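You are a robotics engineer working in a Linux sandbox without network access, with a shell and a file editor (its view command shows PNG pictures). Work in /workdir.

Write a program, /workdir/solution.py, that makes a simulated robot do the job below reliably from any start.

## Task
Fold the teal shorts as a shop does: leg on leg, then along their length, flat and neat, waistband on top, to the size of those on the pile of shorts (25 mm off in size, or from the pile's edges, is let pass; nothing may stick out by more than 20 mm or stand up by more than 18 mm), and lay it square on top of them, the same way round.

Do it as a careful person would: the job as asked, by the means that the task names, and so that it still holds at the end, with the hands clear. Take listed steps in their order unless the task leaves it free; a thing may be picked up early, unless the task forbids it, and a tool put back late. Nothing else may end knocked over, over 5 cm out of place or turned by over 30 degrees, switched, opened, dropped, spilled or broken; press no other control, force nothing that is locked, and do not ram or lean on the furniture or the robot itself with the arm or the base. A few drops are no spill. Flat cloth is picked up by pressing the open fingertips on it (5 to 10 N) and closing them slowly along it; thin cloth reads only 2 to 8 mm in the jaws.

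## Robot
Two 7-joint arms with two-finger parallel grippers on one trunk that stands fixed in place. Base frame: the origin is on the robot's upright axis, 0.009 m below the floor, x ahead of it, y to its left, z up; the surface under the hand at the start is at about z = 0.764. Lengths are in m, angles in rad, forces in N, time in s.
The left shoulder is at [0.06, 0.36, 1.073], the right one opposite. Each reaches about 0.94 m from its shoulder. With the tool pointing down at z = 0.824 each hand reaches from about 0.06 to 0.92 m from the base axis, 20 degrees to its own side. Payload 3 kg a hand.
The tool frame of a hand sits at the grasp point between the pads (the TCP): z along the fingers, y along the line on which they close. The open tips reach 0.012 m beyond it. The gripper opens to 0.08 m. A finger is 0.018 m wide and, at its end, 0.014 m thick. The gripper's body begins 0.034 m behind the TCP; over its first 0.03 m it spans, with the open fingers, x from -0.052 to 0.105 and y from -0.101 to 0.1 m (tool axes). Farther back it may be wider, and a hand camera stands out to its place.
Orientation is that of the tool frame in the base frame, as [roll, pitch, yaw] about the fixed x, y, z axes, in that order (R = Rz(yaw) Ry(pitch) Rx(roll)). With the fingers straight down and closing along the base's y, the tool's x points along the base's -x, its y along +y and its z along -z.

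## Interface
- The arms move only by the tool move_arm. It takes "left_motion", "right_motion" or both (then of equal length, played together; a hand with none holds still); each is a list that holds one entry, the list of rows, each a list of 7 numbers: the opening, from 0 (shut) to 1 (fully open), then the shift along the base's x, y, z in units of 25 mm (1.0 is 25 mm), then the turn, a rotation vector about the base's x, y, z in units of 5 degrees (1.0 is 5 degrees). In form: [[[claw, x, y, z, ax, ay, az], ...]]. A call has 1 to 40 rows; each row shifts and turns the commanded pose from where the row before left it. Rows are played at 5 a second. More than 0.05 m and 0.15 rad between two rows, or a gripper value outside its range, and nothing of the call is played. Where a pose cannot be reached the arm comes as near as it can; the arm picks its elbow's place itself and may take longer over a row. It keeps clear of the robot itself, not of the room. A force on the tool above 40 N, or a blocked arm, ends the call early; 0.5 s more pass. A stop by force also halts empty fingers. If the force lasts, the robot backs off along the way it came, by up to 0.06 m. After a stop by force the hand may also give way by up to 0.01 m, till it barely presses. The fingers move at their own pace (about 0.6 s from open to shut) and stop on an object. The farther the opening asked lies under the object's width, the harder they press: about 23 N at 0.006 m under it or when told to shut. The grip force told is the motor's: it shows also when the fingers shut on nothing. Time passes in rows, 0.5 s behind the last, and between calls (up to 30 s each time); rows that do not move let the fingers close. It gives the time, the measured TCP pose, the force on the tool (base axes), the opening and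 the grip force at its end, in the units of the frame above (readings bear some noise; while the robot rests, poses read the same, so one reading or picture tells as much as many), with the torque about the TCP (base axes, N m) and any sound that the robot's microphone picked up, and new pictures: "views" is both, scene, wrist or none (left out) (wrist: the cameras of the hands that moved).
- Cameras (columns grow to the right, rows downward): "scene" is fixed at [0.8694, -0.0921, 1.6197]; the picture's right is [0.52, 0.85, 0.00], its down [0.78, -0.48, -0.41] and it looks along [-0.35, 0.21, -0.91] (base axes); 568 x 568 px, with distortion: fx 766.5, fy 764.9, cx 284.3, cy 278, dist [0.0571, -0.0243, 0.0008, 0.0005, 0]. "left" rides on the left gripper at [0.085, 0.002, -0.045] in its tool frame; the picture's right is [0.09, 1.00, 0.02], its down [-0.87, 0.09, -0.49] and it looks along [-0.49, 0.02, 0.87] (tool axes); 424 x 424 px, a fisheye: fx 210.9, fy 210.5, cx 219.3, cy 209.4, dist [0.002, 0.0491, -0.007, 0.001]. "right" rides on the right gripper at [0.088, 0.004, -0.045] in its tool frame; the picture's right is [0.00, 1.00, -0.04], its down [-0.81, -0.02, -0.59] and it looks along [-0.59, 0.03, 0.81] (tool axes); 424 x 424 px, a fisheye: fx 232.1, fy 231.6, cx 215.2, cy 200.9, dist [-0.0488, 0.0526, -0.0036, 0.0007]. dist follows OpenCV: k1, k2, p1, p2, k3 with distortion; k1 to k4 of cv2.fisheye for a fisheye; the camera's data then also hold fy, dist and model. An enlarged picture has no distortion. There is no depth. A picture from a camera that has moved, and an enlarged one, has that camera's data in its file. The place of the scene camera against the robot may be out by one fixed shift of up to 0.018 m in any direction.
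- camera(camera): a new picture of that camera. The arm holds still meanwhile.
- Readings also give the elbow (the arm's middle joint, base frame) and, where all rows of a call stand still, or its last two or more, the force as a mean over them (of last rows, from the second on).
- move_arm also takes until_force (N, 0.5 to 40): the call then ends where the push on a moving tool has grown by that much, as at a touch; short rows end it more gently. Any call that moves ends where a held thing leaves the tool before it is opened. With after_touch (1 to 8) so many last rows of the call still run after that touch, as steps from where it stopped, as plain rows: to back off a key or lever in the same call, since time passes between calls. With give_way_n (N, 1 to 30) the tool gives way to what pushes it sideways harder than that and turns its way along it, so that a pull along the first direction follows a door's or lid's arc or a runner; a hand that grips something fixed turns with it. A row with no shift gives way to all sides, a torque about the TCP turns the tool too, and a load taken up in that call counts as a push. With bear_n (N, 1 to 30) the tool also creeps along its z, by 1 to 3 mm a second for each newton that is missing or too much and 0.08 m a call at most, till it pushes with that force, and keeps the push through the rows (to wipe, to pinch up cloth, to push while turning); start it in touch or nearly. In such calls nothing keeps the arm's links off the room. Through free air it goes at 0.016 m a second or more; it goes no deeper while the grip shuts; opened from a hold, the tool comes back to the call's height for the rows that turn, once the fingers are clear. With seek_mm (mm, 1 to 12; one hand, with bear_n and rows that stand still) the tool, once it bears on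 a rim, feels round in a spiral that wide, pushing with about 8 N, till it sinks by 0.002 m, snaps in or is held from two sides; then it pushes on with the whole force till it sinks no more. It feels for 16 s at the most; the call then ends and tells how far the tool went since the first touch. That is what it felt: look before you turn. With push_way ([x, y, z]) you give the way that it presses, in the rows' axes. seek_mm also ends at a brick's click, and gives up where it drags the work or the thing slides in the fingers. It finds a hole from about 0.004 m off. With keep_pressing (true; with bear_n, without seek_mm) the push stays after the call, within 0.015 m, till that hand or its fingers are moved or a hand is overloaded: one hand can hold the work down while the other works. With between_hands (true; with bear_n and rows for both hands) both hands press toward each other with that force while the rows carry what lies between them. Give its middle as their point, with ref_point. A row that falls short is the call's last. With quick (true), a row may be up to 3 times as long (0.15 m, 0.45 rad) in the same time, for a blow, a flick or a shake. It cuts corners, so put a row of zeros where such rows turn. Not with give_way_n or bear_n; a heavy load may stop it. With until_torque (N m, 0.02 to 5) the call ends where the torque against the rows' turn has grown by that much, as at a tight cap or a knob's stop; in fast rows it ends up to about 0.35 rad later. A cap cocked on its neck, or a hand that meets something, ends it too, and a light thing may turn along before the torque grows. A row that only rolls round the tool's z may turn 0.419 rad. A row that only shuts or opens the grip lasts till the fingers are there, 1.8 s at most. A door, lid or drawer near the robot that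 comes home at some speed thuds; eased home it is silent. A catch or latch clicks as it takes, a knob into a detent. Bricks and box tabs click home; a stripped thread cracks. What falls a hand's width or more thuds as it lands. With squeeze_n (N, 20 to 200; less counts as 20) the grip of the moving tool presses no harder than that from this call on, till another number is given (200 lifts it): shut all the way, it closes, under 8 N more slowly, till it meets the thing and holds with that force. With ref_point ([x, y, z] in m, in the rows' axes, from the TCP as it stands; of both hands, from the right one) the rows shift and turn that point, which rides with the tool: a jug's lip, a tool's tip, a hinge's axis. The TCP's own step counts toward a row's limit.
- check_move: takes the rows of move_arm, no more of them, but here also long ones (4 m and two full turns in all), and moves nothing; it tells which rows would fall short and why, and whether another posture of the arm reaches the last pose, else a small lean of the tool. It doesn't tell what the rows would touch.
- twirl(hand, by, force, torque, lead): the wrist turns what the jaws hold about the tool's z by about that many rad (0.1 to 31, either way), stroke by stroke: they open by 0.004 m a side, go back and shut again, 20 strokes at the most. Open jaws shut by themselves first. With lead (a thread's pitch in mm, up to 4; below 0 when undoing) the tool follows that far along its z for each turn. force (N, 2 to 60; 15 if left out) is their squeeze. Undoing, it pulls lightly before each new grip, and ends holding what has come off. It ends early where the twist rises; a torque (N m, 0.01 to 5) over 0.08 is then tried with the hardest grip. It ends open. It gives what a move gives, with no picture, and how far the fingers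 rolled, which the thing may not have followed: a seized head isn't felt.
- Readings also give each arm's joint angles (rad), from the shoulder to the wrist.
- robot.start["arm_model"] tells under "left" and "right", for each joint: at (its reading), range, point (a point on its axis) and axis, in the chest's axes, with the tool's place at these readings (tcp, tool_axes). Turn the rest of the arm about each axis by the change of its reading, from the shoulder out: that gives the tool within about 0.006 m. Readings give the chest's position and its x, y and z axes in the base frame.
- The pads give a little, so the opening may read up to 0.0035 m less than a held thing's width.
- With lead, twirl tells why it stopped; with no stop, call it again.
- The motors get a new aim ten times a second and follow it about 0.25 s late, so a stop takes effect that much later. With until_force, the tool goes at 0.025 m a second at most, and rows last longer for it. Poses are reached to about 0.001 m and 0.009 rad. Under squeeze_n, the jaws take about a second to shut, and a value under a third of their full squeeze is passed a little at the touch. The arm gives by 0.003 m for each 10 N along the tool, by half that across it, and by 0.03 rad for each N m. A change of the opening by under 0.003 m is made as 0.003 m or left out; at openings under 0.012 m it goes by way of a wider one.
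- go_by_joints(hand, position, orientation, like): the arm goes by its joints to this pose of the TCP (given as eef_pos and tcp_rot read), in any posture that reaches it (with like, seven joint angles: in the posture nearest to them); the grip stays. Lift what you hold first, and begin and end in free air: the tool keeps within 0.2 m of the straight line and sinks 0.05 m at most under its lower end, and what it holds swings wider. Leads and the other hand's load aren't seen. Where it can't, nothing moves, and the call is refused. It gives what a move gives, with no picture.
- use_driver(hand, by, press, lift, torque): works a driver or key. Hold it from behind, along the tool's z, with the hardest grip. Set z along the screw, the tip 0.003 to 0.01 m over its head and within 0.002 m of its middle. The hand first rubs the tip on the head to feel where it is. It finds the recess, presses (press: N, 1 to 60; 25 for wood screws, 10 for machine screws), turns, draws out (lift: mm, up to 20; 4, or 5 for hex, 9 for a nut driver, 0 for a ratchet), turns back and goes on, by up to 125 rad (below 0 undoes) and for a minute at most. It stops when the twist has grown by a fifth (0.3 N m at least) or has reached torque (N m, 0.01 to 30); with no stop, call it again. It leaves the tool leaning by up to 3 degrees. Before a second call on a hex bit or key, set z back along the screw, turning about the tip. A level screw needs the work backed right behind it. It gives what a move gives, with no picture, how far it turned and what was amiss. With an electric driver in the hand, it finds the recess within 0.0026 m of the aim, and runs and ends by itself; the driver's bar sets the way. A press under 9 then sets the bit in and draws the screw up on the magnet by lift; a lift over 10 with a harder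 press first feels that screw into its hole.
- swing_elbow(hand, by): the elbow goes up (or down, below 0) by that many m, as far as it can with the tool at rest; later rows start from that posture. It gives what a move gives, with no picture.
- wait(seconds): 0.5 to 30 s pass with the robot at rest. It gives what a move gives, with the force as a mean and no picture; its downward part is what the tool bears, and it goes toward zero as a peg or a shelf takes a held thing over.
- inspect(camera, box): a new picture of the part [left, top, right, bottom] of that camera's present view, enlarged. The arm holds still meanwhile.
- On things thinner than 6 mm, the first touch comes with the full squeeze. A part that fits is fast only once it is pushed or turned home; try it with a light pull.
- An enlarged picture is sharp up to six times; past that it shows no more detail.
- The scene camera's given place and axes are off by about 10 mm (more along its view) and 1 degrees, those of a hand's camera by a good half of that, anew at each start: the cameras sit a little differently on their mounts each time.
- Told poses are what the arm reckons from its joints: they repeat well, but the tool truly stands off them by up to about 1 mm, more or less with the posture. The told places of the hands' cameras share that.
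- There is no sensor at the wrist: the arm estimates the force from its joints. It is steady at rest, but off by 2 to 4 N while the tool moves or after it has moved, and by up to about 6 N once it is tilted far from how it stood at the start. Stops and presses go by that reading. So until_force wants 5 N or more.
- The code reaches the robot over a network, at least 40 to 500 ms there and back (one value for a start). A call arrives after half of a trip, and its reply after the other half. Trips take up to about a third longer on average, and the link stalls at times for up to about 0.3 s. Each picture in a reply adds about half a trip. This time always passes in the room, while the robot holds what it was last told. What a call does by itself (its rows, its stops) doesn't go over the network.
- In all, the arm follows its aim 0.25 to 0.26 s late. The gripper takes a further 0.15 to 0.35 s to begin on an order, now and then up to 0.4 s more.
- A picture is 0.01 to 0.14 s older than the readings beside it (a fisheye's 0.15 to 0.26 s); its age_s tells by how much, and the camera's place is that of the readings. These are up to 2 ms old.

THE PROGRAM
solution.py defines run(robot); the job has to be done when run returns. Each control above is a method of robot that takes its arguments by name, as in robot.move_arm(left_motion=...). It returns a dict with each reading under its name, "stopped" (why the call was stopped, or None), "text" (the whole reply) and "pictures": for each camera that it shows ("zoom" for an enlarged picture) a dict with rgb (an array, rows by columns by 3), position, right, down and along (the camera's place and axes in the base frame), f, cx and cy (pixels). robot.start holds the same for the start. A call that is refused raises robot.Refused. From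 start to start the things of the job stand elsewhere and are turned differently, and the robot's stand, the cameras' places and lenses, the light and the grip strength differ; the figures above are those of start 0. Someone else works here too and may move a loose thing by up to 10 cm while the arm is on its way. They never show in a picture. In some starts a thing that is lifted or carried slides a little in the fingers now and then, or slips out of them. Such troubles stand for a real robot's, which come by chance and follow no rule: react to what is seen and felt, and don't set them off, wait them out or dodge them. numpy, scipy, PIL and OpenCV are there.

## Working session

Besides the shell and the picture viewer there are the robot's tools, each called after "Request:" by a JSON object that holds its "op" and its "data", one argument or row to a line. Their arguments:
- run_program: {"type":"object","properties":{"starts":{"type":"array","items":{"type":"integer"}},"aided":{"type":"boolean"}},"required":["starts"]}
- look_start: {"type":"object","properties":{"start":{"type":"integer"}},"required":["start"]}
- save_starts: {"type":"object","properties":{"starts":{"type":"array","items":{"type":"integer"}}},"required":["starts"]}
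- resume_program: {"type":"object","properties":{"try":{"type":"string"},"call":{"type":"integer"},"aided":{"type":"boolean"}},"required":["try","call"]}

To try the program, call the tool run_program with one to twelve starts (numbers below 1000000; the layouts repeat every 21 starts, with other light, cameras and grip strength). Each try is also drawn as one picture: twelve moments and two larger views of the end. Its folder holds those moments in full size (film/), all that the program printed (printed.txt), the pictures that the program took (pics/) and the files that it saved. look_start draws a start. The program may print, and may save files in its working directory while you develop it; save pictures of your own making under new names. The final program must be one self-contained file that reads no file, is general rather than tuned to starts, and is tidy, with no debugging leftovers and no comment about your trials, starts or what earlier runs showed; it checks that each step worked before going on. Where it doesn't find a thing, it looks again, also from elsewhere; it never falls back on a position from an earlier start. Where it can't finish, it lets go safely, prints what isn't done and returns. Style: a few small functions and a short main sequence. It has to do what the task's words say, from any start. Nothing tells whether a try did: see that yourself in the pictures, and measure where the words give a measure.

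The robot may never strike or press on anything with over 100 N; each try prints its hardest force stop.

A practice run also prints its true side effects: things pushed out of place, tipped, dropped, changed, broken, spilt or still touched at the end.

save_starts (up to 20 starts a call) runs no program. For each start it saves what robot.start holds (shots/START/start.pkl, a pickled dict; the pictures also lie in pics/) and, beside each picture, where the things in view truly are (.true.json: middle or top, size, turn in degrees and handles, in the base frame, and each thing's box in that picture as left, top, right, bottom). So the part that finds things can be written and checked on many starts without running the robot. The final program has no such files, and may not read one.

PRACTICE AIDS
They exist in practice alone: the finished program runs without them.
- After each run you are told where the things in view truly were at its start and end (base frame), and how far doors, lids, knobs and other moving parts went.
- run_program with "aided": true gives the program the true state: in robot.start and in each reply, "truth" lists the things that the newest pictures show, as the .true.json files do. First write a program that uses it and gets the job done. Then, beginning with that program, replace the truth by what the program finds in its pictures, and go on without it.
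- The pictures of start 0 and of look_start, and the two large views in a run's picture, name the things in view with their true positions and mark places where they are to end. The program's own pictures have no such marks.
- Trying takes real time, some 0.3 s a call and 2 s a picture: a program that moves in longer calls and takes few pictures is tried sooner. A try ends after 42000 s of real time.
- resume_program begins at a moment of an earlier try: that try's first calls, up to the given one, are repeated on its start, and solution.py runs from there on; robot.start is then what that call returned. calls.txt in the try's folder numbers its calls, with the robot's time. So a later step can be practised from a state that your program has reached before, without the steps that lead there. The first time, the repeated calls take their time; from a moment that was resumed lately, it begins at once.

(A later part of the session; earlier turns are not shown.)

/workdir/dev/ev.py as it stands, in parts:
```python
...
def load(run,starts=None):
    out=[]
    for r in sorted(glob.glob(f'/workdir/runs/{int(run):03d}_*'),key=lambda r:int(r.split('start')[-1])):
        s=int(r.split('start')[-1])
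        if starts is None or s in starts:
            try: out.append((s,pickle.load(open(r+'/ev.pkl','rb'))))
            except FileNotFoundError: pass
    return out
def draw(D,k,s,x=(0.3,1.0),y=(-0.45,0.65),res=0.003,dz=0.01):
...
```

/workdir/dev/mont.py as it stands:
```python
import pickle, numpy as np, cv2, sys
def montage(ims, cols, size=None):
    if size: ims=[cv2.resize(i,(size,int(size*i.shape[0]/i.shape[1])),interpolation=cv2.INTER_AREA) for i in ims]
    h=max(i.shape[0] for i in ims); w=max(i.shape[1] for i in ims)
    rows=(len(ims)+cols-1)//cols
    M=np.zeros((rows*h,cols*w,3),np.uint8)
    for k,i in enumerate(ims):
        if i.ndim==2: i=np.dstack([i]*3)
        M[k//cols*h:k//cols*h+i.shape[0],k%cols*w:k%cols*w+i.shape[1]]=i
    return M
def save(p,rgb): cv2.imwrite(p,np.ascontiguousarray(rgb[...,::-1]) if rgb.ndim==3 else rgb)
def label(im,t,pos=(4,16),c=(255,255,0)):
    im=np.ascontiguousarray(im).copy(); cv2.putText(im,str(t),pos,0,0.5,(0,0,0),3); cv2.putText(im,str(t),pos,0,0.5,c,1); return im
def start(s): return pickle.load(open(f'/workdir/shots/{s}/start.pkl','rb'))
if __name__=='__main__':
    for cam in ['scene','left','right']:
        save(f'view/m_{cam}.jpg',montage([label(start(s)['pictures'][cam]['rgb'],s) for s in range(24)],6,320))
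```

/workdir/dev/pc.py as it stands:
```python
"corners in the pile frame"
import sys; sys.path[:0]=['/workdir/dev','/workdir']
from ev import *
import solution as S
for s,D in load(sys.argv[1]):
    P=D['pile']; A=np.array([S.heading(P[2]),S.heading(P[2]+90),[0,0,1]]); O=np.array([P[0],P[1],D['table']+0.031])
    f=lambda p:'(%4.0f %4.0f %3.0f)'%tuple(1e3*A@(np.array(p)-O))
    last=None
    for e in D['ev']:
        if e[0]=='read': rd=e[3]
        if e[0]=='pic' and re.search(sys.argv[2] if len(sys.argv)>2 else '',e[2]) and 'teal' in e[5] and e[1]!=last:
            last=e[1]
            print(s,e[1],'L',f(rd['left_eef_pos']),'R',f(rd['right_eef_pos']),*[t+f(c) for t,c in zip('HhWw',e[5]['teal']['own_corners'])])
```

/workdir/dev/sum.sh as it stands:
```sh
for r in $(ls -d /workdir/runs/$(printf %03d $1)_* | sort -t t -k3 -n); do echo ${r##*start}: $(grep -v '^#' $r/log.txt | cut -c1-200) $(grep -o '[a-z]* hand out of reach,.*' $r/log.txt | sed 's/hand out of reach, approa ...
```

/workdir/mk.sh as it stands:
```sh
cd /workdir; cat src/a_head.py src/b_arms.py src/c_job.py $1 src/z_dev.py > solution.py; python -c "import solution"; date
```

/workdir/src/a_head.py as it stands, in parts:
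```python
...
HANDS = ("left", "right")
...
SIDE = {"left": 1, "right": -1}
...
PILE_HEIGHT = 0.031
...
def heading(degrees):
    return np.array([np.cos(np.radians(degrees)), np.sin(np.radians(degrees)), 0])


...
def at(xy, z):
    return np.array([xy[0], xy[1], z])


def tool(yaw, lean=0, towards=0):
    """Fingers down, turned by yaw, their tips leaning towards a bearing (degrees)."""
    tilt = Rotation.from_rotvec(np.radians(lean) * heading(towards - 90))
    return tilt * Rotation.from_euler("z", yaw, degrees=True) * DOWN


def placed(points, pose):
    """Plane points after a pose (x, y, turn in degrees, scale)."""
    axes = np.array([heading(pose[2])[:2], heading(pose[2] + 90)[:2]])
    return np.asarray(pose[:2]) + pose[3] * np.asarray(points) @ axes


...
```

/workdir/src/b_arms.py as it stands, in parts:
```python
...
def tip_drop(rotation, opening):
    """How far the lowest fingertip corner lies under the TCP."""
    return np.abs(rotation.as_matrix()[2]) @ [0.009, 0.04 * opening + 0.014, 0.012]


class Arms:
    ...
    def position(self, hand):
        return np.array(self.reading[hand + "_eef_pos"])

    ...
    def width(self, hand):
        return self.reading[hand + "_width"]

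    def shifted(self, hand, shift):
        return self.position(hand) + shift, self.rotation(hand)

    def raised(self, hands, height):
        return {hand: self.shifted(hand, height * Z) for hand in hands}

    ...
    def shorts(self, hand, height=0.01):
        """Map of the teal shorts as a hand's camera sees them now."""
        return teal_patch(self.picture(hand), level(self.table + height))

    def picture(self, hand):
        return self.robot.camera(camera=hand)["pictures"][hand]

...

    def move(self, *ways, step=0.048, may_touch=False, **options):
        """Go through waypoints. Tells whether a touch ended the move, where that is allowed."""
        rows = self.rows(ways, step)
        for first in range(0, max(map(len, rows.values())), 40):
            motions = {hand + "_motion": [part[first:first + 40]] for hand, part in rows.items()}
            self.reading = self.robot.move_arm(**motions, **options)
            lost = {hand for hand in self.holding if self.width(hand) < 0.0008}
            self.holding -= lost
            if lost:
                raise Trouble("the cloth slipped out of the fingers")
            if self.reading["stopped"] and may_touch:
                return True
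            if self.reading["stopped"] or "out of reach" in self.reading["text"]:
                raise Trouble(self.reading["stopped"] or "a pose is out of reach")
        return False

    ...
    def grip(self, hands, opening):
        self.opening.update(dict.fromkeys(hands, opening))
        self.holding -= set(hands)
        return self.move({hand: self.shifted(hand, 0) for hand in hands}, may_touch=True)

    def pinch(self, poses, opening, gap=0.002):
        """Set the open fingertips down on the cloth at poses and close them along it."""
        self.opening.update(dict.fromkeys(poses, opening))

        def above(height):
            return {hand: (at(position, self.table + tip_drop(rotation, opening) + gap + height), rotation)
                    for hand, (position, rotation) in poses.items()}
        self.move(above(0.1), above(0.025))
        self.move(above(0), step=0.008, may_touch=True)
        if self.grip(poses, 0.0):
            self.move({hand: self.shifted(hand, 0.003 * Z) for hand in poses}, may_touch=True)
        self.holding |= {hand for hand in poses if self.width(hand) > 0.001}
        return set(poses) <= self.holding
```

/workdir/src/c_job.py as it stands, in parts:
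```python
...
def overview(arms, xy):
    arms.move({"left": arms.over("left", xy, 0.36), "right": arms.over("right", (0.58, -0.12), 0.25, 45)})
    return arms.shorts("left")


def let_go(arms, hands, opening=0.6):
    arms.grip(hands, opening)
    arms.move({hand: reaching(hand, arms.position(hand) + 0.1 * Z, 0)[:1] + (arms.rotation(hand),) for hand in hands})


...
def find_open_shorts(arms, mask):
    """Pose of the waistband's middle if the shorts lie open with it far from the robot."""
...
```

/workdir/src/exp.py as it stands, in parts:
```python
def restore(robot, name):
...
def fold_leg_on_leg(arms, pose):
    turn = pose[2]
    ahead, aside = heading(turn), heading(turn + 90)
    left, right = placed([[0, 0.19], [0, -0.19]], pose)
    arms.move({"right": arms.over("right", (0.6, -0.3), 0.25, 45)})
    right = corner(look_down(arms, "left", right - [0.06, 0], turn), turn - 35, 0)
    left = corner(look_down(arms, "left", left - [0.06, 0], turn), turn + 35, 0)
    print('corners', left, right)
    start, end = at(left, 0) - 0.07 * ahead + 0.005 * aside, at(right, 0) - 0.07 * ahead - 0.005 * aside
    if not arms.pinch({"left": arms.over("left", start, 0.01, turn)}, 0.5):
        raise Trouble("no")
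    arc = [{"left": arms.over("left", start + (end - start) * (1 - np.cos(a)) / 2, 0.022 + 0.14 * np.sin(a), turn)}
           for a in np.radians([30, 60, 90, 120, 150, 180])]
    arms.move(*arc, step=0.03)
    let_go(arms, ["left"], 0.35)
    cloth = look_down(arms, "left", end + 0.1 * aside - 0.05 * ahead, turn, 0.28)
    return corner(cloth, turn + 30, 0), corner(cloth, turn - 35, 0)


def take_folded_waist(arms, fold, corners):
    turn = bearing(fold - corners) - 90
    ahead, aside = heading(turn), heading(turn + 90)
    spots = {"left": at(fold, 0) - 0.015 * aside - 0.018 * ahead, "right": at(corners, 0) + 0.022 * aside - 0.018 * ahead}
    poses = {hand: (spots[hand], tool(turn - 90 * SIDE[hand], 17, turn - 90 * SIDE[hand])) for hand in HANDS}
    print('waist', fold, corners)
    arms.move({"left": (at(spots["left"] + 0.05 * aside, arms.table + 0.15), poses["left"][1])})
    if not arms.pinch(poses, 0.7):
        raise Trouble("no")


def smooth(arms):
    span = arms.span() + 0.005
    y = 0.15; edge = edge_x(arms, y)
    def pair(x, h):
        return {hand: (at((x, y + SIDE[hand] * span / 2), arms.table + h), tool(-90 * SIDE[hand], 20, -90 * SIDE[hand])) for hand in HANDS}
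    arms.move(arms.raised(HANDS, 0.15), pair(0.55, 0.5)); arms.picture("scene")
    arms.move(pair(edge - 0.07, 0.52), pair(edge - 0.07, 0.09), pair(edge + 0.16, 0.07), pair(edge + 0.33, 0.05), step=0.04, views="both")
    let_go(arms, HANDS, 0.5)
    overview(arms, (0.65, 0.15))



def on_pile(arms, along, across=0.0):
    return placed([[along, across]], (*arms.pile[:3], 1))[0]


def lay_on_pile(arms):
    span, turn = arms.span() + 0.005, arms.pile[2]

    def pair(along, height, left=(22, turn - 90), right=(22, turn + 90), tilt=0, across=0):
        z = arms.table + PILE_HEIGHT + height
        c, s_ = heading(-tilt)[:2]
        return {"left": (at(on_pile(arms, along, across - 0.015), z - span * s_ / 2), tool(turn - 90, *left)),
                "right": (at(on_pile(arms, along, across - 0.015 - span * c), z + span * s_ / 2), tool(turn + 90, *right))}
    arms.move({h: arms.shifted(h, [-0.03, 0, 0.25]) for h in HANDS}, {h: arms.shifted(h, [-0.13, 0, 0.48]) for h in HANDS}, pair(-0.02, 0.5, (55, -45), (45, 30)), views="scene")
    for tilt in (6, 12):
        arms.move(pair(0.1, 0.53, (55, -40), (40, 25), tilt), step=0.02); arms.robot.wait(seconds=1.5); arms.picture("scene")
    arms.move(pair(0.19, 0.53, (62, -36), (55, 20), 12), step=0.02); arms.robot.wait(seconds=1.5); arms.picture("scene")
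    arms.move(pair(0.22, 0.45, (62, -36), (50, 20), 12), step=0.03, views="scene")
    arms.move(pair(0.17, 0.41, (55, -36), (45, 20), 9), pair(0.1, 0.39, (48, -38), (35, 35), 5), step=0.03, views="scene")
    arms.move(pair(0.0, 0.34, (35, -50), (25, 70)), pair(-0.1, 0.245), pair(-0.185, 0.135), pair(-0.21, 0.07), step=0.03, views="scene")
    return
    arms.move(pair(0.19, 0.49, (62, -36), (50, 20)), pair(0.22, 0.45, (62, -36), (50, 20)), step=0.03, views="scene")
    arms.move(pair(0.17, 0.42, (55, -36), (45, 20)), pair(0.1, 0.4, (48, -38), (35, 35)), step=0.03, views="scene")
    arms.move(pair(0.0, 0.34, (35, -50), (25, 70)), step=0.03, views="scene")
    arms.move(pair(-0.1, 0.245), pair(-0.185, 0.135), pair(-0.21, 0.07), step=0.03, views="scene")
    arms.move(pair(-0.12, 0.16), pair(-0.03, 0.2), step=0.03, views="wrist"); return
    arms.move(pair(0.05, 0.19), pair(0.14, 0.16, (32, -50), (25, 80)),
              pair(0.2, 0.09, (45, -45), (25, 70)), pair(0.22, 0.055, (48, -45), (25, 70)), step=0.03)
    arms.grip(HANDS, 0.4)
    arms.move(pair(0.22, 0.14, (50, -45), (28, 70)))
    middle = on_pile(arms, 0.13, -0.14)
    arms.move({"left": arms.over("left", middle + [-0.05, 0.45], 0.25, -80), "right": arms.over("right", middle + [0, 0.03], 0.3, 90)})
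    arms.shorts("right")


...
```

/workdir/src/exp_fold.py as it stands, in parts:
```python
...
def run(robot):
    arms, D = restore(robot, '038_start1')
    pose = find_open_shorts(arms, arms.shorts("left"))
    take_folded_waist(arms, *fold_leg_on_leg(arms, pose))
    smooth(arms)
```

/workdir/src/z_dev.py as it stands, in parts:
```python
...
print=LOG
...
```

View /workdir/view/a.jpg

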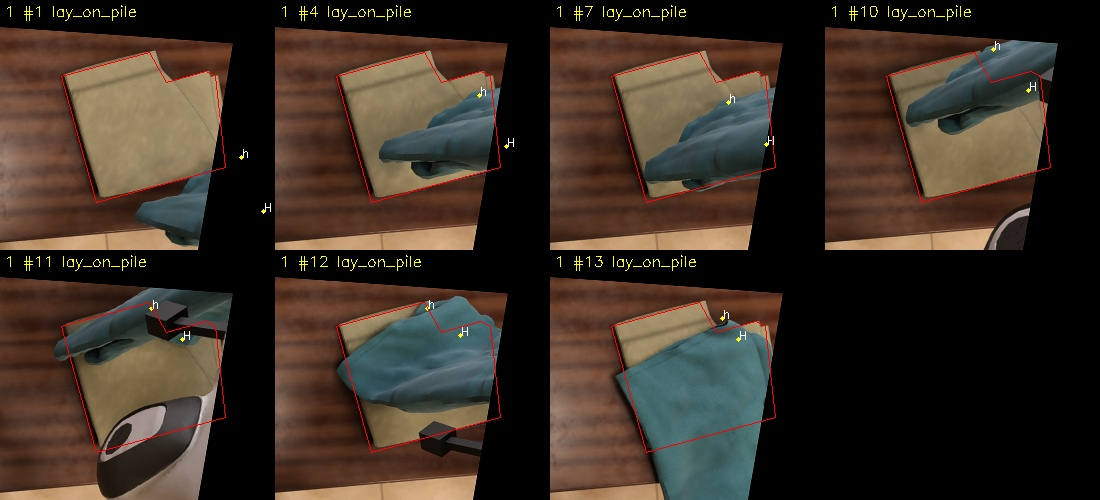

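```bash
cd /workdir && python - <<'E'
s=open('src/exp.py').read()
s=s.replace("at(right, 0) - 0.07 * ahead - 0.005 * aside","at(right, 0) - 0.087 * ahead - 0.003 * aside")
s=s.replace('''    let_go(arms, HANDS, 0.5)
    overview(arms, (0.65, 0.15))
''','').replace('''step=0.04, views="both")''','''step=0.04, views="scene")''')
a=s.index('    for tilt in'); b=s.index('    arms.move(pair(0.0, 0.34, (35, -50), (25, 70)), pair(-0.1')
s=s[:a]+'''    arms.move(pair(0.19, 0.51, (62, -36), (55, 20), 8), step=0.03); arms.robot.wait(seconds=1); arms.picture("scene")
    arms.move(pair(0.22, 0.45, (62, -36), (50, 20), 4), step=0.03, views="scene")
    arms.move(pair(0.17, 0.41, (55, -36), (45, 20), 2), pair(0.1, 0.39, (48, -38), (35, 35), 0), step=0.03, views="scene")
'''+s[b:]
s=s.replace("pair(-0.02, 0.5, (55, -45), (45, 30))","pair(-0.02, 0.52, (55, -45), (45, 30), 8)")
s=s.replace('''    lay_on_pile(arms)
''','''    pose = find_open_shorts(arms, arms.shorts("left"))
    take_folded_waist(arms, *fold_leg_on_leg(arms, pose))
    smooth(arms)
    lay_on_pile(arms)
''')
open('src/exp.py','w').write(s)
E
sh mk.sh src/exp.py
```

```text
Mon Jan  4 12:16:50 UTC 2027
```

Request:
{"op": "resume_program", "data": {
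  "try": "038_start1",
  "call": 47,
  "aided": true
}}

```text
start 1: the program ran to its end; ended at 171 s after 28 calls; force stops 0; side effects: teal shorts is still touched; picture: runs/046_start1/film.png
truly, at the start (base frame, m): teal shorts middle [0.695, 0.125, 0.778], its own corners (two of the hem, then the upper outer ends) [[0.644, 0.16, 0.747], [0.673, 0.052, 0.747], [0.651, 0.033, 0.772], [0.601, 0.159, 0.751]], the middle of its top edge [0.694, 0.039, 0.791], 19% lying open; folded beige shorts middle [0.712, -0.297, 0.769]; folded blue shorts middle [0.708, -0.304, 0.754]
truly, at the end (base frame, m): teal shorts middle [0.547, -0.336, 0.785], its own corners (two of the hem, then the upper outer ends) [[0.731, -0.371, 0.789], [0.803, -0.391, 0.79], [0.391, -0.417, 0.838], [0.407, -0.425, 0.854]], the middle of its top edge [0.346, -0.254, 0.841], 42% lying open; folded blue shorts middle [0.708, -0.304, 0.754]; folded beige shorts middle [0.711, -0.297, 0.769]
```

```bash
cd /workdir; python dev/ev.py 46 'sl=slice(3,None)' res=0.0025 cols=4 dz=0.035 'x=(0.35,0.95)' 'y=(-0.55,0.35)' && python dev/pc.py 46; grep -v '^#' runs/046_start1/log.txt; grep grip runs/046_start1/log.txt
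```

```text
open 0.928 [0.002, 0.007, 0.012]
corners [0.774, 0.366] [0.774, 0.0]
waist [0.792, 0.162] [0.759, -0.021]
#9 18|120 fold_leg_on_leg/pinch/grip l(0.704 0.367 0.761) F3 w2.9 r(0.600 -0.300 0.997) F2 w39.8  
#11 60|127 fold_leg_on_leg/let_go/grip l(0.688 -0.007 0.771) F2 w27.6 r(0.601 -0.300 0.997) F2 w39.8  
#18 147|144 take_folded_waist/pinch/grip l(0.772 0.151 0.766) F7 w5.3 r(0.745 0.005 0.766) F7 w7.2  Traceback (most recent call last):
  File "/workdir/dev/pc.py", line 13, in <module>
    print(s,e[1],'L',f(rd['left_eef_pos']),'R',f(rd['right_eef_pos']),*[t+f(c) for t,c in zip('HhWw',e[5]['teal']['own_corners'])])
                       ^^
NameError: name 'rd' is not defined. Did you mean: 're'?
```

View /workdir/view/a.jpg

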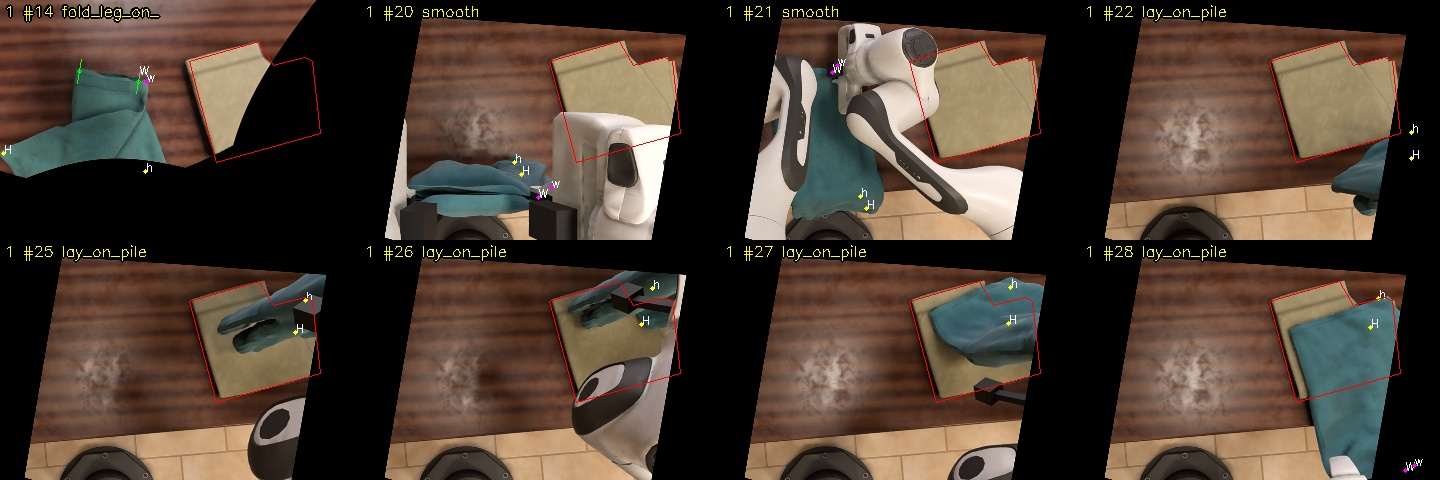

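```bash
cd /workdir && python dev/pc.py 46 'look_down|smooth|lay'; python dev/pc.py 40 'look_down|smooth' | tail -4; python - <<'E'
import sys; sys.path[:0]=['dev']
from ev import *
ims=[]
for run in (40,46):
    D=load(run)[0][1]
    k=[k for k,e in enumerate(D['ev']) if e[0]=='pic' and e[1]==14][0]
    ims.append(draw(D,k,1,(0.62,0.85),(-0.08,0.24),0.0007))
D=load(42)[0][1]
for e in D['ev']:
    if e[0]=='pic' and e[1]==5: ims.append(cv2.resize(np.asarray(e[4]['rgb']).astype(np.uint8),ims[0].shape[1::-1]))
save('view/a.jpg',montage(ims,4))
E
```

```text
1 4 L ( 308  128 169) R (  25 -119 220) H(  18  646 -142) h( -55  134 -167) W( 267  122  -8) w( 367  471 -12)
1 6 L ( 389  471 169) R (  25 -119 219) H(  18  646 -142) h( -55  134 -167) W( 267  122  -8) w( 367  471 -12)
1 14 L ( 243  231 250) R (  25 -119 219) H( 161  527 -17) h( -52  134 -169) W( 266  123  -9) w( 246  110 -11)
1 20 L ( 115  402 465) R (  75  253 464) H(   9  145  18) h(  43  156  27) W(  76  250 455) w(  86  238 468)
1 21 L ( 325  345  19) R ( 284  197  19) H(-106  176 -124) h( -67  182 -129) W( 285  193   9) w( 296  180  21)
1 22 L ( -21  -17 530) R ( -21 -172 510) H( -52 -241  54) h(  10 -247  64) W( -13 -177 505) w( -14 -189 523)
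1 25 L ( 190  -15 520) R ( 191 -170 499) H( 120 -203  48) h( 185 -240  56) W( 199 -176 496) w( 194 -187 515)
1 26 L ( 220  -15 457) R ( 220 -172 445) H( 145 -209   3) h( 224 -257   4) W( 227 -177 442) w( 223 -189 461)
1 27 L ( 100  -16 390) R ( 100 -175 388) H( 143 -220  12) h( 228 -256  -1) W( 106 -179 382) w( 108 -191 400)
1 28 L (-208  -14  72) R (-210 -174  71) H( 132 -222  12) h( 196 -260  13) W(-208 -176  61) w(-195 -188  77)
1 14 L ( 260  225 250) R (  25 -119 219) H( 153  525 -17) h( -53  135 -169) W( 269  122 -11) w( 263  113  -3)
1 20 L ( 115  403 465) R (  74  255 464) H(  13  144  22) h(  93  174   3) W(  71  243 463) w(  83  238 473)
1 21 L ( 326  345  20) R ( 285  197  20) H(-101  170 -126) h( -68  196 -150) W( 283  185  18) w( 295  179  27)
1 25 L ( 192  303 329) R (  53   61 219) H( -75  165 -138) h( -38  191 -154) W( 304  181 -15) w( 312  172 -11)
```

View /workdir/view/a.jpg

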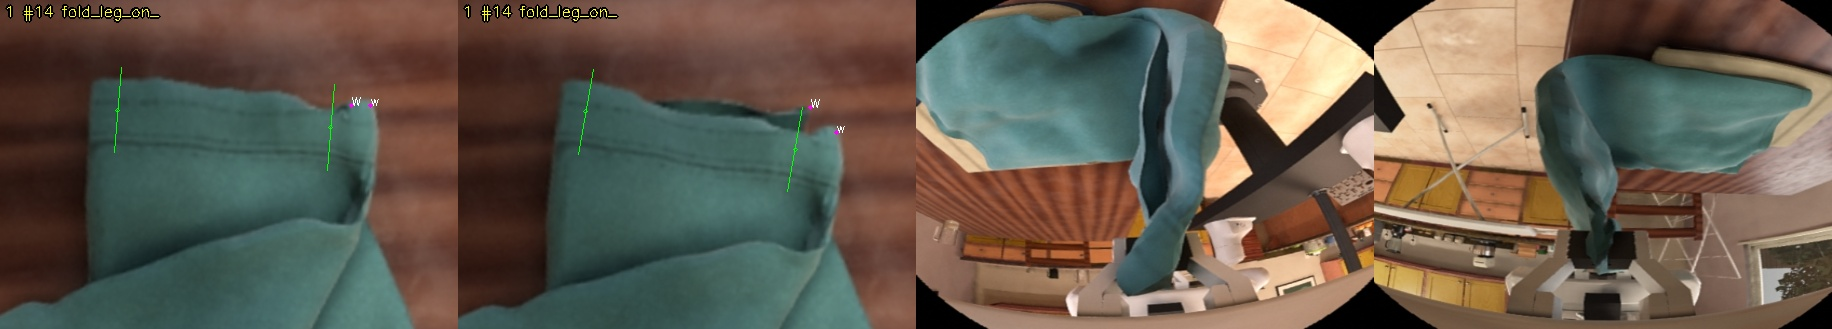

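```bash
cd /workdir && python - <<'E'
s=open('src/exp.py').read()
a=s.index('def lay_on_pile'); 
s=s[:a]+'''def lay_on_pile(arms):
    span, turn = arms.span() + 0.005, arms.pile[2]

    def pair(along, height, left=(22, turn - 90), right=(22, turn + 90), tilt=0, bow=0, across=0):
        z = arms.table + PILE_HEIGHT + height
        c, s_ = heading(-tilt)[:2] * (span - 0.0007 * bow)
        return {"left": (at(on_pile(arms, along, across - 0.015), z - s_ / 2), tool(turn - 90 - bow, *left)),
                "right": (at(on_pile(arms, along, across - 0.015 - c), z + s_ / 2), tool(turn + 90 + bow, *right))}
    arms.move({h: arms.shifted(h, [-0.01, 0, 0.1]) for h in HANDS})
    up = {h: (arms.position(h) - 0.01 * SIDE[h] * Y, tool(-120 * SIDE[h], 28, -90 * SIDE[h])) for h in HANDS}
    arms.move(up, {h: (p + [-0.02, 0, 0.15], r) for h, (p, r) in up.items()}, {h: (p + [-0.15, 0, 0.38], r) for h, (p, r) in up.items()}, views="scene")
    arms.move(pair(-0.02, 0.52, (55, -45), (45, 30), 0, 30), views="scene")
    arms.move(pair(0.19, 0.5, (62, -36), (50, 20), 0, 30), step=0.03); arms.robot.wait(seconds=1); arms.picture("scene")
    arms.move(pair(0.22, 0.45, (62, -36), (50, 20), 0, 30), step=0.03, views="scene")
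    arms.move(pair(0.17, 0.42, (55, -36), (45, 20), 0, 30), pair(0.1, 0.4, (48, -38), (35, 35), 0, 25), step=0.03, views="scene")
    arms.move(pair(0.0, 0.34, (35, -50), (25, 70)), pair(-0.1, 0.245), pair(-0.185, 0.135), pair(-0.21, 0.07), step=0.03, views="scene")


def run(robot):
    arms, D = restore(robot, '038_start1')
    lay_on_pile(arms)
'''
open('src/exp.py','w').write(s)
E
sh mk.sh src/exp.py
```

```text
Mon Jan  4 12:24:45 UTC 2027
```

Request:
{"op": "resume_program", "data": {
  "try": "040_start1",
  "call": 68,
  "aided": true
}}

```text
start 1: the program ran to its end; ended at 176 s after 9 calls; force stops 0; side effects: teal shorts is still touched; picture: runs/047_start1/film.png
truly, at the start (base frame, m): teal shorts middle [0.695, 0.125, 0.778], its own corners (two of the hem, then the upper outer ends) [[0.644, 0.16, 0.747], [0.673, 0.052, 0.747], [0.651, 0.033, 0.772], [0.601, 0.159, 0.751]], the middle of its top edge [0.694, 0.039, 0.791], 19% lying open; folded beige shorts middle [0.712, -0.297, 0.769]; folded blue shorts middle [0.708, -0.304, 0.754]
truly, at the end (base frame, m): teal shorts middle [0.547, -0.329, 0.787], its own corners (two of the hem, then the upper outer ends) [[0.738, -0.337, 0.779], [0.819, -0.388, 0.79], [0.392, -0.426, 0.843], [0.403, -0.425, 0.855]], the middle of its top edge [0.345, -0.256, 0.842], 41% lying open; folded blue shorts middle [0.708, -0.304, 0.754]; folded beige shorts middle [0.711, -0.297, 0.769]
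```

```bash
cd /workdir; python dev/ev.py 47 res=0.002 cols=3 dz=0.035 'x=(0.35,0.95)' 'y=(-0.55,0.35)' && python dev/pc.py 47; grep -v '^#' runs/047_start1/log.txt; tail -2 runs/047_start1/log.txt
```

```text
1 2 L ( 169  377 499) R ( 133  248 499) H( 100  146  46) h( 159  162  34) W( 138  237 496) w( 148  235 509)
1 3 L ( -21  -16 520) R ( -20 -154 521) H( -81 -261  81) h(   6 -246  56) W( -15 -165 526) w( -14 -165 541)
1 6 L ( 192  -13 499) R ( 189 -152 499) H( 146 -186  53) h( 234 -258  40) W( 193 -163 506) w( 192 -162 521)
1 7 L ( 219  -16 451) R ( 220 -153 450) H( 174 -180   4) h( 265 -262  -6) W( 225 -164 457) w( 223 -163 472)
1 8 L ( 101  -15 400) R ( 102 -156 400) H( 150 -194   3) h( 249 -261 -10) W( 108 -166 404) w( 112 -168 419)
1 9 L (-210  -16  72) R (-211 -172  69) H( 148 -191   2) h( 213 -261  13) W(-209 -185  66) w(-198 -187  78)
#8 148|171 lay_on_pile l(0.646 -0.180 1.177) F3 w4.3 r(0.685 -0.315 1.178) F2 w5.3  
#9 204|176 lay_on_pile l(0.346 -0.263 0.850) F5 w4.6 r(0.387 -0.414 0.847) F7 w5.0  
```

View /workdir/view/a.jpg

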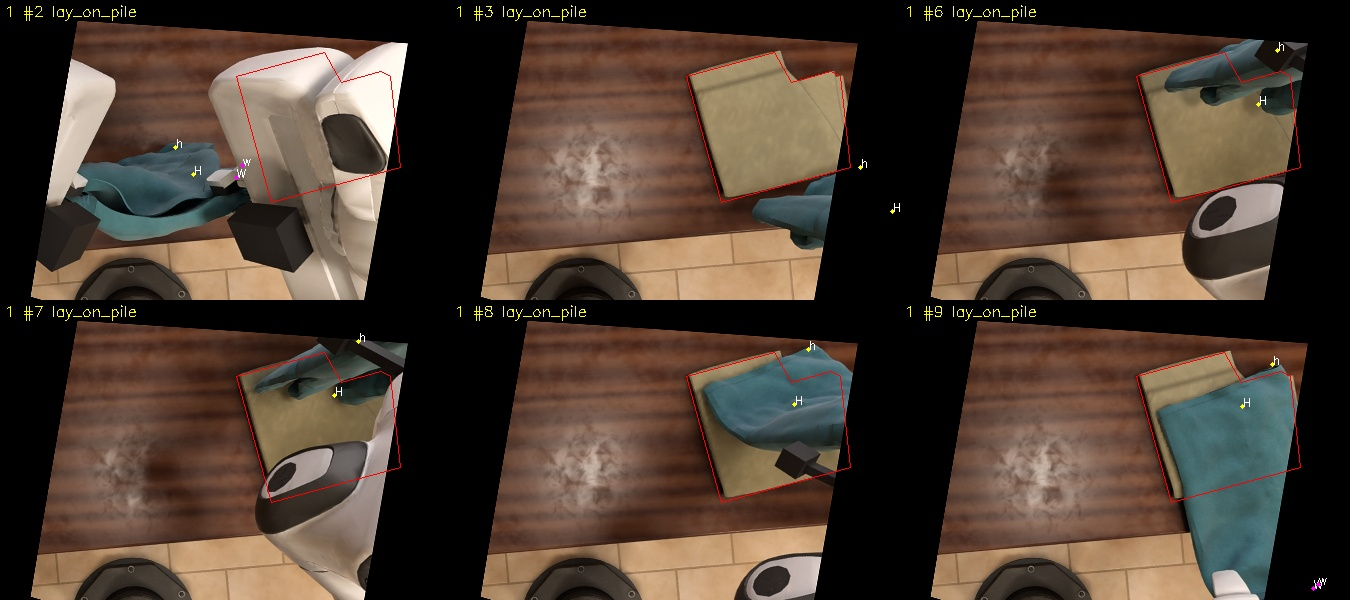

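```bash
cd /workdir && python - <<'E'
s=open('src/b_arms.py').read()
s=s.replace('''    def move(self, *ways, step=0.048, may_touch=False, **options):
        """Go through waypoints. Tells whether a touch ended the move, where that is allowed."""
        rows = self.rows(ways, step)
''','''    def move(self, *ways, step=0.048, **options):
        return self.play(self.rows(ways, step), **options)

    def play(self, rows, may_touch=False, **options):
        """Play each hand's rows. Tells whether a touch ended them, where that is allowed."""
''')
a=s.index('    def pinch(')
s=s[:a]+'''    def pinch(self, poses, opening, inward=(0, 0, 0)):
        """Set the open fingertips down on the cloth and close them slowly along it.

        The finger that stands on the inward side of an edge keeps its place and pins the layers.
        """
        self.opening.update(dict.fromkeys(poses, opening))

        def above(height):
            return {hand: (at(position, self.table + tip_drop(rotation, opening) + height), rotation)
                    for hand, (position, rotation) in poses.items()}
        self.move(above(0.1), above(0.027))
        self.move(above(0.002), step=0.008, may_touch=True)
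        shift = np.array(inward) * (0.04 * opening - 0.003) / 7 / 0.025
        rows = [[opening * (7 - k) / 8, *(shift * (k > 0)).tolist(), 0, 0, 0] for k in range(8)]
        if self.play(dict.fromkeys(poses, rows), may_touch=True):
            self.move(self.raised(poses, 0.003), may_touch=True)
        self.grip(poses, 0.0)
        self.holding |= {hand for hand in poses if self.width(hand) > 0.001}
        return set(poses) <= self.holding
'''
open('src/b_arms.py','w').write(s)
s=open('src/exp.py').read()
s=s.replace("at(right, 0) - 0.087 * ahead - 0.003 * aside","at(right, 0) - 0.075 * ahead + 0.005 * aside")
s=s.replace('''at(fold, 0) - 0.015 * aside - 0.018 * ahead, "right": at(corners, 0) + 0.022 * aside - 0.018 * ahead}''','''at(fold, 0) - 0.015 * aside - 0.012 * ahead, "right": at(corners, 0) + 0.022 * aside - 0.012 * ahead}''')
s=s.replace("tool(turn - 90 * SIDE[hand], 17, turn - 90 * SIDE[hand])) for","tool(turn - 90 * SIDE[hand], 17, turn - 104 * SIDE[hand])) for")
s=s.replace("arms.pinch(poses, 0.7)","arms.pinch(poses, 0.6, -ahead)")
a=s.index('    arms.move({h: arms.shifted(h, [-0.01, 0, 0.1])'); b=s.index('    arms.move(pair(0.0, 0.34')
s=s[:a]+'''    arms.move({h: arms.shifted(h, [-0.03, 0, 0.25 + 0.01 * SIDE[h]]) for h in HANDS}, {h: arms.shifted(h, [-0.13, 0, 0.48 + 0.014 * SIDE[h]]) for h in HANDS}, pair(-0.02, 0.52, (55, -45), (45, 30), 10), views="scene")
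    arms.move(pair(0.19, 0.51, (62, -36), (55, 20), 7), step=0.03); arms.robot.wait(seconds=1); arms.picture("scene")
    arms.move(pair(0.22, 0.46, (62, -36), (50, 20), 5), step=0.03, views="scene")
    arms.move(pair(0.17, 0.43, (55, -36), (45, 20), 5), pair(0.1, 0.41, (48, -38), (35, 35), 3), step=0.03, views="scene")
'''+s[b:]
s=s.replace('''    lay_on_pile(arms)
''','''    pose = find_open_shorts(arms, arms.shorts("left"))
    take_folded_waist(arms, *fold_leg_on_leg(arms, pose))
    smooth(arms)
    lay_on_pile(arms)
''')
open('src/exp.py','w').write(s)
E
sh mk.sh src/exp.py
```

```text
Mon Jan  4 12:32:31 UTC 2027
```

Request:
{"op": "resume_program", "data": {
  "try": "038_start1",
  "call": 47,
  "aided": true
}}

```text
start 1: the program ran to its end; ended at 173 s after 31 calls; force stops 0; side effects: teal shorts is still touched; picture: runs/048_start1/film.png
truly, at the start (base frame, m): teal shorts middle [0.695, 0.125, 0.778], its own corners (two of the hem, then the upper outer ends) [[0.644, 0.16, 0.747], [0.673, 0.052, 0.747], [0.651, 0.033, 0.772], [0.601, 0.159, 0.751]], the middle of its top edge [0.694, 0.039, 0.791], 19% lying open; folded beige shorts middle [0.712, -0.297, 0.769]; folded blue shorts middle [0.708, -0.304, 0.754]
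truly, at the end (base frame, m): teal shorts middle [0.55, -0.34, 0.783], its own corners (two of the hem, then the upper outer ends) [[0.79, -0.416, 0.779], [0.821, -0.406, 0.793], [0.393, -0.428, 0.85], [0.401, -0.427, 0.85]], the middle of its top edge [0.348, -0.254, 0.84], 43% lying open; folded blue shorts middle [0.708, -0.304, 0.754]; folded beige shorts middle [0.711, -0.297, 0.769]
```

```bash
cd /workdir; python dev/ev.py 48 'sl=slice(3,None)' res=0.0025 cols=4 dz=0.035 'x=(0.35,0.95)' 'y=(-0.55,0.35)' && python dev/pc.py 48 'look_down|smooth|lay'; grep -v '^#' runs/048_start1/log.txt; grep pinch runs/048_start1/log.txt
```

```text
1 4 L ( 308  128 169) R (  25 -119 220) H(  18  646 -142) h( -55  134 -167) W( 267  122  -8) w( 367  471 -12)
1 6 L ( 389  472 170) R (  26 -119 220) H(  18  646 -142) h( -55  134 -167) W( 267  122  -8) w( 367  471 -12)
1 16 L ( 257  236 249) R (  26 -118 220) H( 160  537 -17) h( -52  134 -169) W( 266  123 -10) w( 257  119  -7)
1 23 L ( 116  401 468) R (  75  255 465) H( -13  136  19) h(  85  169   6) W(  71  240 466) w(  77  236 466)
1 24 L ( 325  345  20) R ( 284  198  22) H(-103  168 -139) h( -66  177 -149) W( 281  182  22) w( 289  179  21)
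1 25 L ( -22  -16 533) R ( -20 -171 506) H( -80 -235  41) h(  36 -225  36) W( -23 -186 509) w( -16 -190 513)
1 28 L ( 192  -15 519) R ( 191 -171 500) H( 151 -263  39) h( 236 -256  36) W( 188 -185 504) w( 194 -189 509)
1 29 L ( 221  -15 467) R ( 219 -172 454) H( 177 -274   2) h( 273 -269  -7) W( 216 -187 458) w( 223 -190 463)
1 30 L ( 100  -15 414) R ( 100 -173 405) H( 179 -279   1) h( 235 -281  -9) W( 100 -188 408) w( 106 -192 412)
1 31 L (-210  -15  71) R (-211 -173  71) H( 177 -281   2) h( 210 -279  16) W(-209 -187  73) w(-201 -189  73)
open 0.928 [0.002, 0.007, 0.012]
corners [0.774, 0.366] [0.774, 0.0]
waist [0.792, 0.171] [0.768, -0.012]
#7 8|117 fold_leg_on_leg/pinch/play l(0.704 0.368 0.785) F1 w39.8 r(0.601 -0.300 0.997) F2 w39.8  
#8 11|119 fold_leg_on_leg/pinch/play l(0.705 0.368 0.761) F3 w39.8 r(0.601 -0.300 0.997) F2 w39.8  
#9 30|122 fold_leg_on_leg/pinch/play l(0.704 0.368 0.761) F3 w4.8 r(0.601 -0.300 0.997) F2 w39.8 stopped in row 7 (left hand): the held thing left the tool; the commanded pose is now the measured one 
#10 39|124 fold_leg_on_leg/pinch/play l(0.705 0.368 0.764) F1 w39.8 r(0.601 -0.300 0.997) F2 w39.8  
#11 47|125 pinch/grip/play l(0.705 0.368 0.765) F3 w2.4 r(0.601 -0.300 0.997) F2 w39.8  
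#18 98|140 take_folded_waist/pinch/play l(0.779 0.159 0.790) F2 w48.5 r(0.759 0.011 0.790) F2 w47.8  
#19 106|142 take_folded_waist/pinch/play l(0.778 0.158 0.766) F2 w48.5 r(0.759 0.011 0.766) F2 w47.8  
#20 123|145 take_folded_waist/pinch/play l(0.757 0.160 0.765) F2 w8.6 r(0.739 0.014 0.768) F5 w6.7  
#21 129|146 pinch/grip/play l(0.757 0.160 0.765) F3 w8.6 r(0.739 0.014 0.768) F5 w6.7  
```

View /workdir/view/a.jpg

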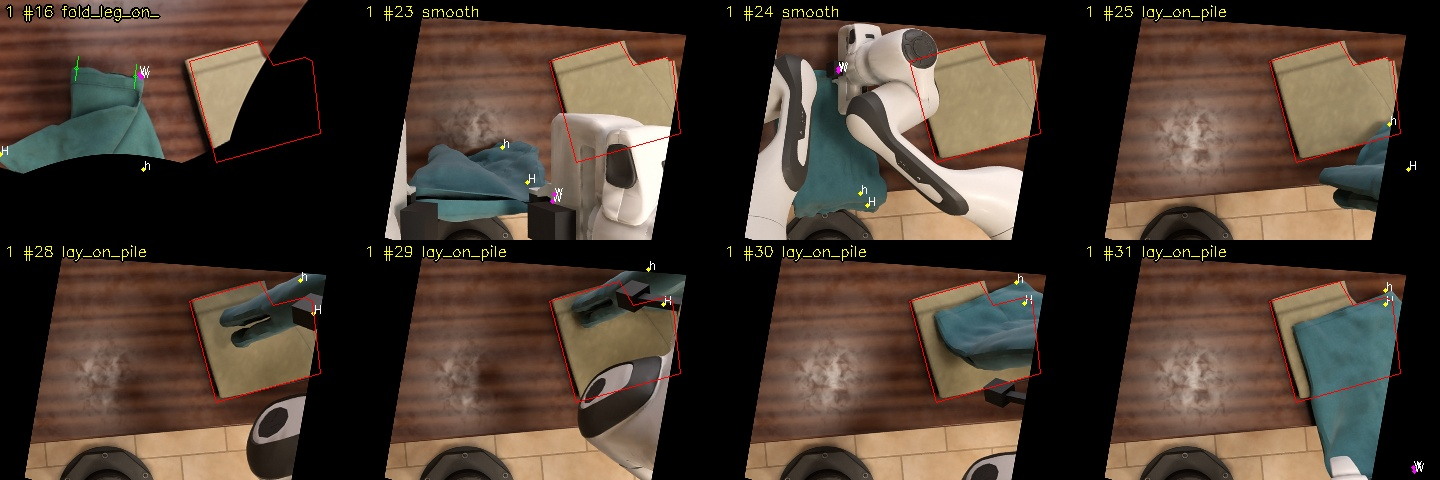

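```bash
cd /workdir && python dev/ev.py 38 f=overview 'sl=[3]' starts=[0,1,5,17] res=0.0018 cols=4 'x=(0.38,0.9)' 'y=(-0.13,0.6)'; sh dev/sum.sh 38 | cut -c1-420; python - <<'E'
import sys; sys.path[:0]=['dev','.']
from ev import *
for s,D in load(38,[0,1,5,17]):
    e=[e for e in D['ev'] if e[0]=='pic' and 'overview' in e[2]][3]; print(s,np.round(e[5]['teal']['own_corners'],3).tolist(),round(D['table'],3))
E
```

```text
0: HOLD ends span 0.53 open 0.37 [0.017, 0.055, 0.076] HOLD waist span 0.606 open 0.698 [0.021, 0.081, 0.119] HOLD waist span 0.33 open 0.943 [0.002, 0.006, 0.009] EXC [('run', 487), ('fold_leg_on_leg', 443), ('move', 269)] Trouble('the cloth slipped out of the fingers')
1: HOLD ends span 0.531 open 0.084 [0.009, 0.035, 0.037] HOLD waist span 0.607 open 0.806 [0.031, 0.087, 0.14] HOLD waist span 0.334 open 0.927 [0.003, 0.007, 0.015] corner [0.038, -0.196] 95.731 waist span 0.18
2: HOLD ends EXC [('run', 487), ('spread', 416), ('stretch', 380), ('move', 269)] Trouble('the cloth slipped out of the fingers')
3: HOLD ends EXC [('run', 487), ('spread', 415), ('take_corners', 363)] Trouble('a corner could not be pinched')
4: HOLD ends span 0.496 open 0.866 [0.071, 0.192, 0.227] HOLD waist EXC [('run', 487), ('spread', 415), ('take_corners', 363)] Trouble('a corner could not be pinched')
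5: HOLD ends span 0.523 open 1.012 [0.164, 0.286, 0.312] HOLD waist span 0.604 open 0.634 [0.025, 0.077, 0.096] HOLD waist span 0.336 open 0.874 [0.003, 0.01, 0.02] HOLD waist span 0.522 open 0.589 [0.014, 0.079, 0.106] EXC [('run', 487), ('spread', 426)] Trouble('the shorts could not be spread out')
8: HOLD ends span 0.524 open 0.44 [0.01, 0.054, 0.085] HOLD waist EXC [('run', 487), ('spread', 416), ('stretch', 380), ('move', 269)] Trouble('the cloth slipped out of the fingers')
12: HOLD ends span 0.506 open 1.036 [0.143, 0.29, 0.308] HOLD waist EXC [('run', 487), ('spread', 416), ('stretch', 380), ('move', 269)] Trouble('the cloth slipped out of the fingers')
13: HOLD ends span 0.295 open 0.731 [0.014, 0.061, 0.12] HOLD waist EXC [('run', 487), ('spread', 415), ('take_corners', 363)] Trouble('a corner could not be pinched')
15: HOLD ends EXC [('run', 487), ('spread', 416), ('stretch', 380), ('move', 269)] Trouble('the cloth slipped out of the fingers')
17: HOLD ends span 0.512 open 0.922 [0.059, 0.191, 0.224] HOLD waist span 0.629 open 0.694 [0.021, 0.086, 0.113] HOLD waist span 0.331 open 0.899 [0.002, 0.007, 0.022] HOLD waist span 0.535 open 0.592 [0.018, 0.082, 0.103] EXC [('run', 487), ('spread', 426)] Trouble('the shorts could not be spread out')
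18: HOLD ends span 0.514 open 0.015 [0.002, 0.004, 0.004] HOLD waist span 0.515 open 1.084 [0.154, 0.297, 0.341] HOLD waist span 0.462 open 0.754 [0.024, 0.084, 0.127] HOLD waist span 0.604 open 0.857 [0.031, 0.109, 0.146] EXC [('run', 487), ('spread', 426)] Trouble('the shorts could not be spread out')
0 [[0.415, 0.434, 0.644], [0.493, -0.084, 0.629], [0.792, 0.01, 0.796], [0.783, 0.367, 0.781]] 0.763
1 [[0.391, 0.436, 0.635], [0.456, -0.077, 0.61], [0.77, -0.004, 0.769], [0.774, 0.359, 0.765]] 0.746
5 [[0.456, 0.437, 0.604], [0.425, -0.079, 0.644], [0.785, -0.006, 0.761], [0.787, 0.365, 0.765]] 0.746
17 [[0.431, 0.499, 0.642], [0.496, -0.021, 0.632], [0.818, 0.076, 0.784], [0.803, 0.421, 0.775]] 0.752
```

View /workdir/view/a.jpg

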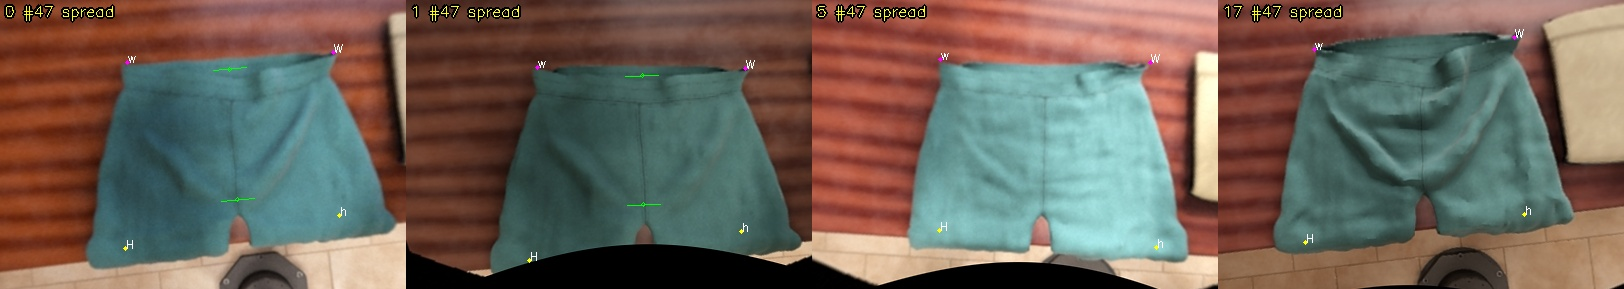

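```bash
cd /workdir && cat dev/ik.py | head -50; python - <<'E'
import sys,glob,pickle; sys.path[:0]=['dev','.']
import numpy as np, solution as S
seen={}
for f in sorted(glob.glob('runs/03[2-8]*/ev.pkl')):
    s=int(f.split('start')[-1].split('/')[0])%21
    D=pickle.load(open(f,'rb'))
    if D.get('pile') is not None and D.get('edge') is not None: seen[s]=D
for s in sorted(seen):
    D=seen[s]; P=S.placed(S.FOLDED,D['pile']); e=D['edge']; free=max(-0.06,P[:,1].max()); y=free+0.24
    W=np.array([e[0]+e[1]*y+0.33,y-0.16])
    print(s,'edge %.3f slope %.2f'%(e[0]+e[1]*y,e[1]),'N',P[0].round(3),'F',P[1].round(3),'pinch',W.round(3),'dist %.3f'%np.hypot(W[0]-0.06,W[1]+0.36))
E
```

```text
import sys; sys.path.insert(0,'/workdir/dev')
from lib import *
from scipy.optimize import least_squares
AM=pickle.load(open('/workdir/shots/0/start.pkl','rb'))['arm_model']; CH=np.array([0,0,1.073])
def rodr(a,t):
    K=np.array([[0,-a[2],a[1]],[a[2],0,-a[0]],[-a[1],a[0],0]]); return np.eye(3)+np.sin(t)*K+(1-np.cos(t))*K@K
def fk(h,q):
    m=AM[h]; R=np.eye(3); t=np.zeros(3); pts=[]; axs=[]
    for i in range(7):
        p=np.array(m['point'][i]); a=unit(m['axis'][i]); pts.append(R@p+t+CH); axs.append(R@a)
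        Q=rodr(a,q[i]-m['at'][i]); t=t+R@(p-Q@p); R=R@Q
    return R@np.array(m['tcp'])+t+CH, R@np.array(m['tool_axes']).T, np.array(pts), np.array(axs)
def ik(h,p,R,q0=None,it=80):
    m=AM[h]; lo,hi=np.array(m['range']).T; q=np.array(m['at'] if q0 is None else q0,float); R=R.as_matrix()
    for _ in range(it):
        P,M,pts,axs=fk(h,q); e=np.r_[p-P,0.3*Rot.from_matrix(R@M.T).as_rotvec()]
        if np.linalg.norm(e)<3e-4: break
        J=np.r_[np.cross(axs,P-pts).T,0.3*axs.T]
        for _ in range(2):
            d=J.T@np.linalg.solve(J@J.T+3e-4*np.eye(6),e); blk=((q<=lo)&(d<0))|((q>=hi)&(d>0)); J[:,blk]=0
        q=np.clip(q+d*min(1,0.3/(abs(d).max()+1e-9)),lo,hi)
    return q,np.linalg.norm(e)
if __name__=='__main__':
    for z in [0.765,0.81,0.9,1.0,1.1,1.2,1.3,1.4,1.5,1.6]:
        out=[]
        for pitch in [0,10,20,30,45,60,90]:
            q=None; r=0.4
            while 1:
                q,e=ik('left',np.array([0.06+r,0.36,z]),yawed(0,pitch),q)
                if e>1e-3 and (r>0.7 or q[3]<0.8): break
                r+=0.01
            out.append(round(r-0.01,2))
        print(z,out)
0 edge 0.456 slope -0.12 N [ 0.598 -0.116] F [ 0.859 -0.095] pinch [0.786 0.02 ] dist 0.819
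1 edge 0.435 slope -0.09 N [ 0.545 -0.192] F [ 0.797 -0.123] pinch [0.765 0.02 ] dist 0.801
2 edge 0.452 slope 0.05 N [ 0.573 -0.087] F [ 0.839 -0.054] pinch [0.782 0.026] dist 0.819
3 edge 0.444 slope -0.03 N [ 0.535 -0.11 ] F [ 0.782 -0.083] pinch [0.774 0.02 ] dist 0.809
4 edge 0.464 slope -0.10 N [ 0.579 -0.01 ] F [0.842 0.023] pinch [0.794 0.103] dist 0.868
5 edge 0.447 slope 0.06 N [ 0.537 -0.083] F [ 0.805 -0.096] pinch [0.777 0.02 ] dist 0.812
8 edge 0.458 slope 0.05 N [ 0.545 -0.046] F [ 0.8   -0.079] pinch [0.788 0.034] dist 0.828
12 edge 0.411 slope -0.04 N [ 0.498 -0.018] F [0.758 0.022] pinch [0.741 0.102] dist 0.824
13 edge 0.462 slope 0.03 N [ 0.549 -0.104] F [ 0.812 -0.102] pinch [0.792 0.02 ] dist 0.825
15 edge 0.456 slope 0.00 N [ 0.618 -0.108] F [ 0.874 -0.074] pinch [0.786 0.02 ] dist 0.819
17 edge 0.482 slope -0.12 N [ 0.589 -0.019] F [0.844 0.01 ] pinch [0.812 0.09 ] dist 0.877
18 edge 0.450 slope 0.21 N [ 0.563 -0.078] F [ 0.821 -0.096] pinch [0.78 0.02] dist 0.814
```

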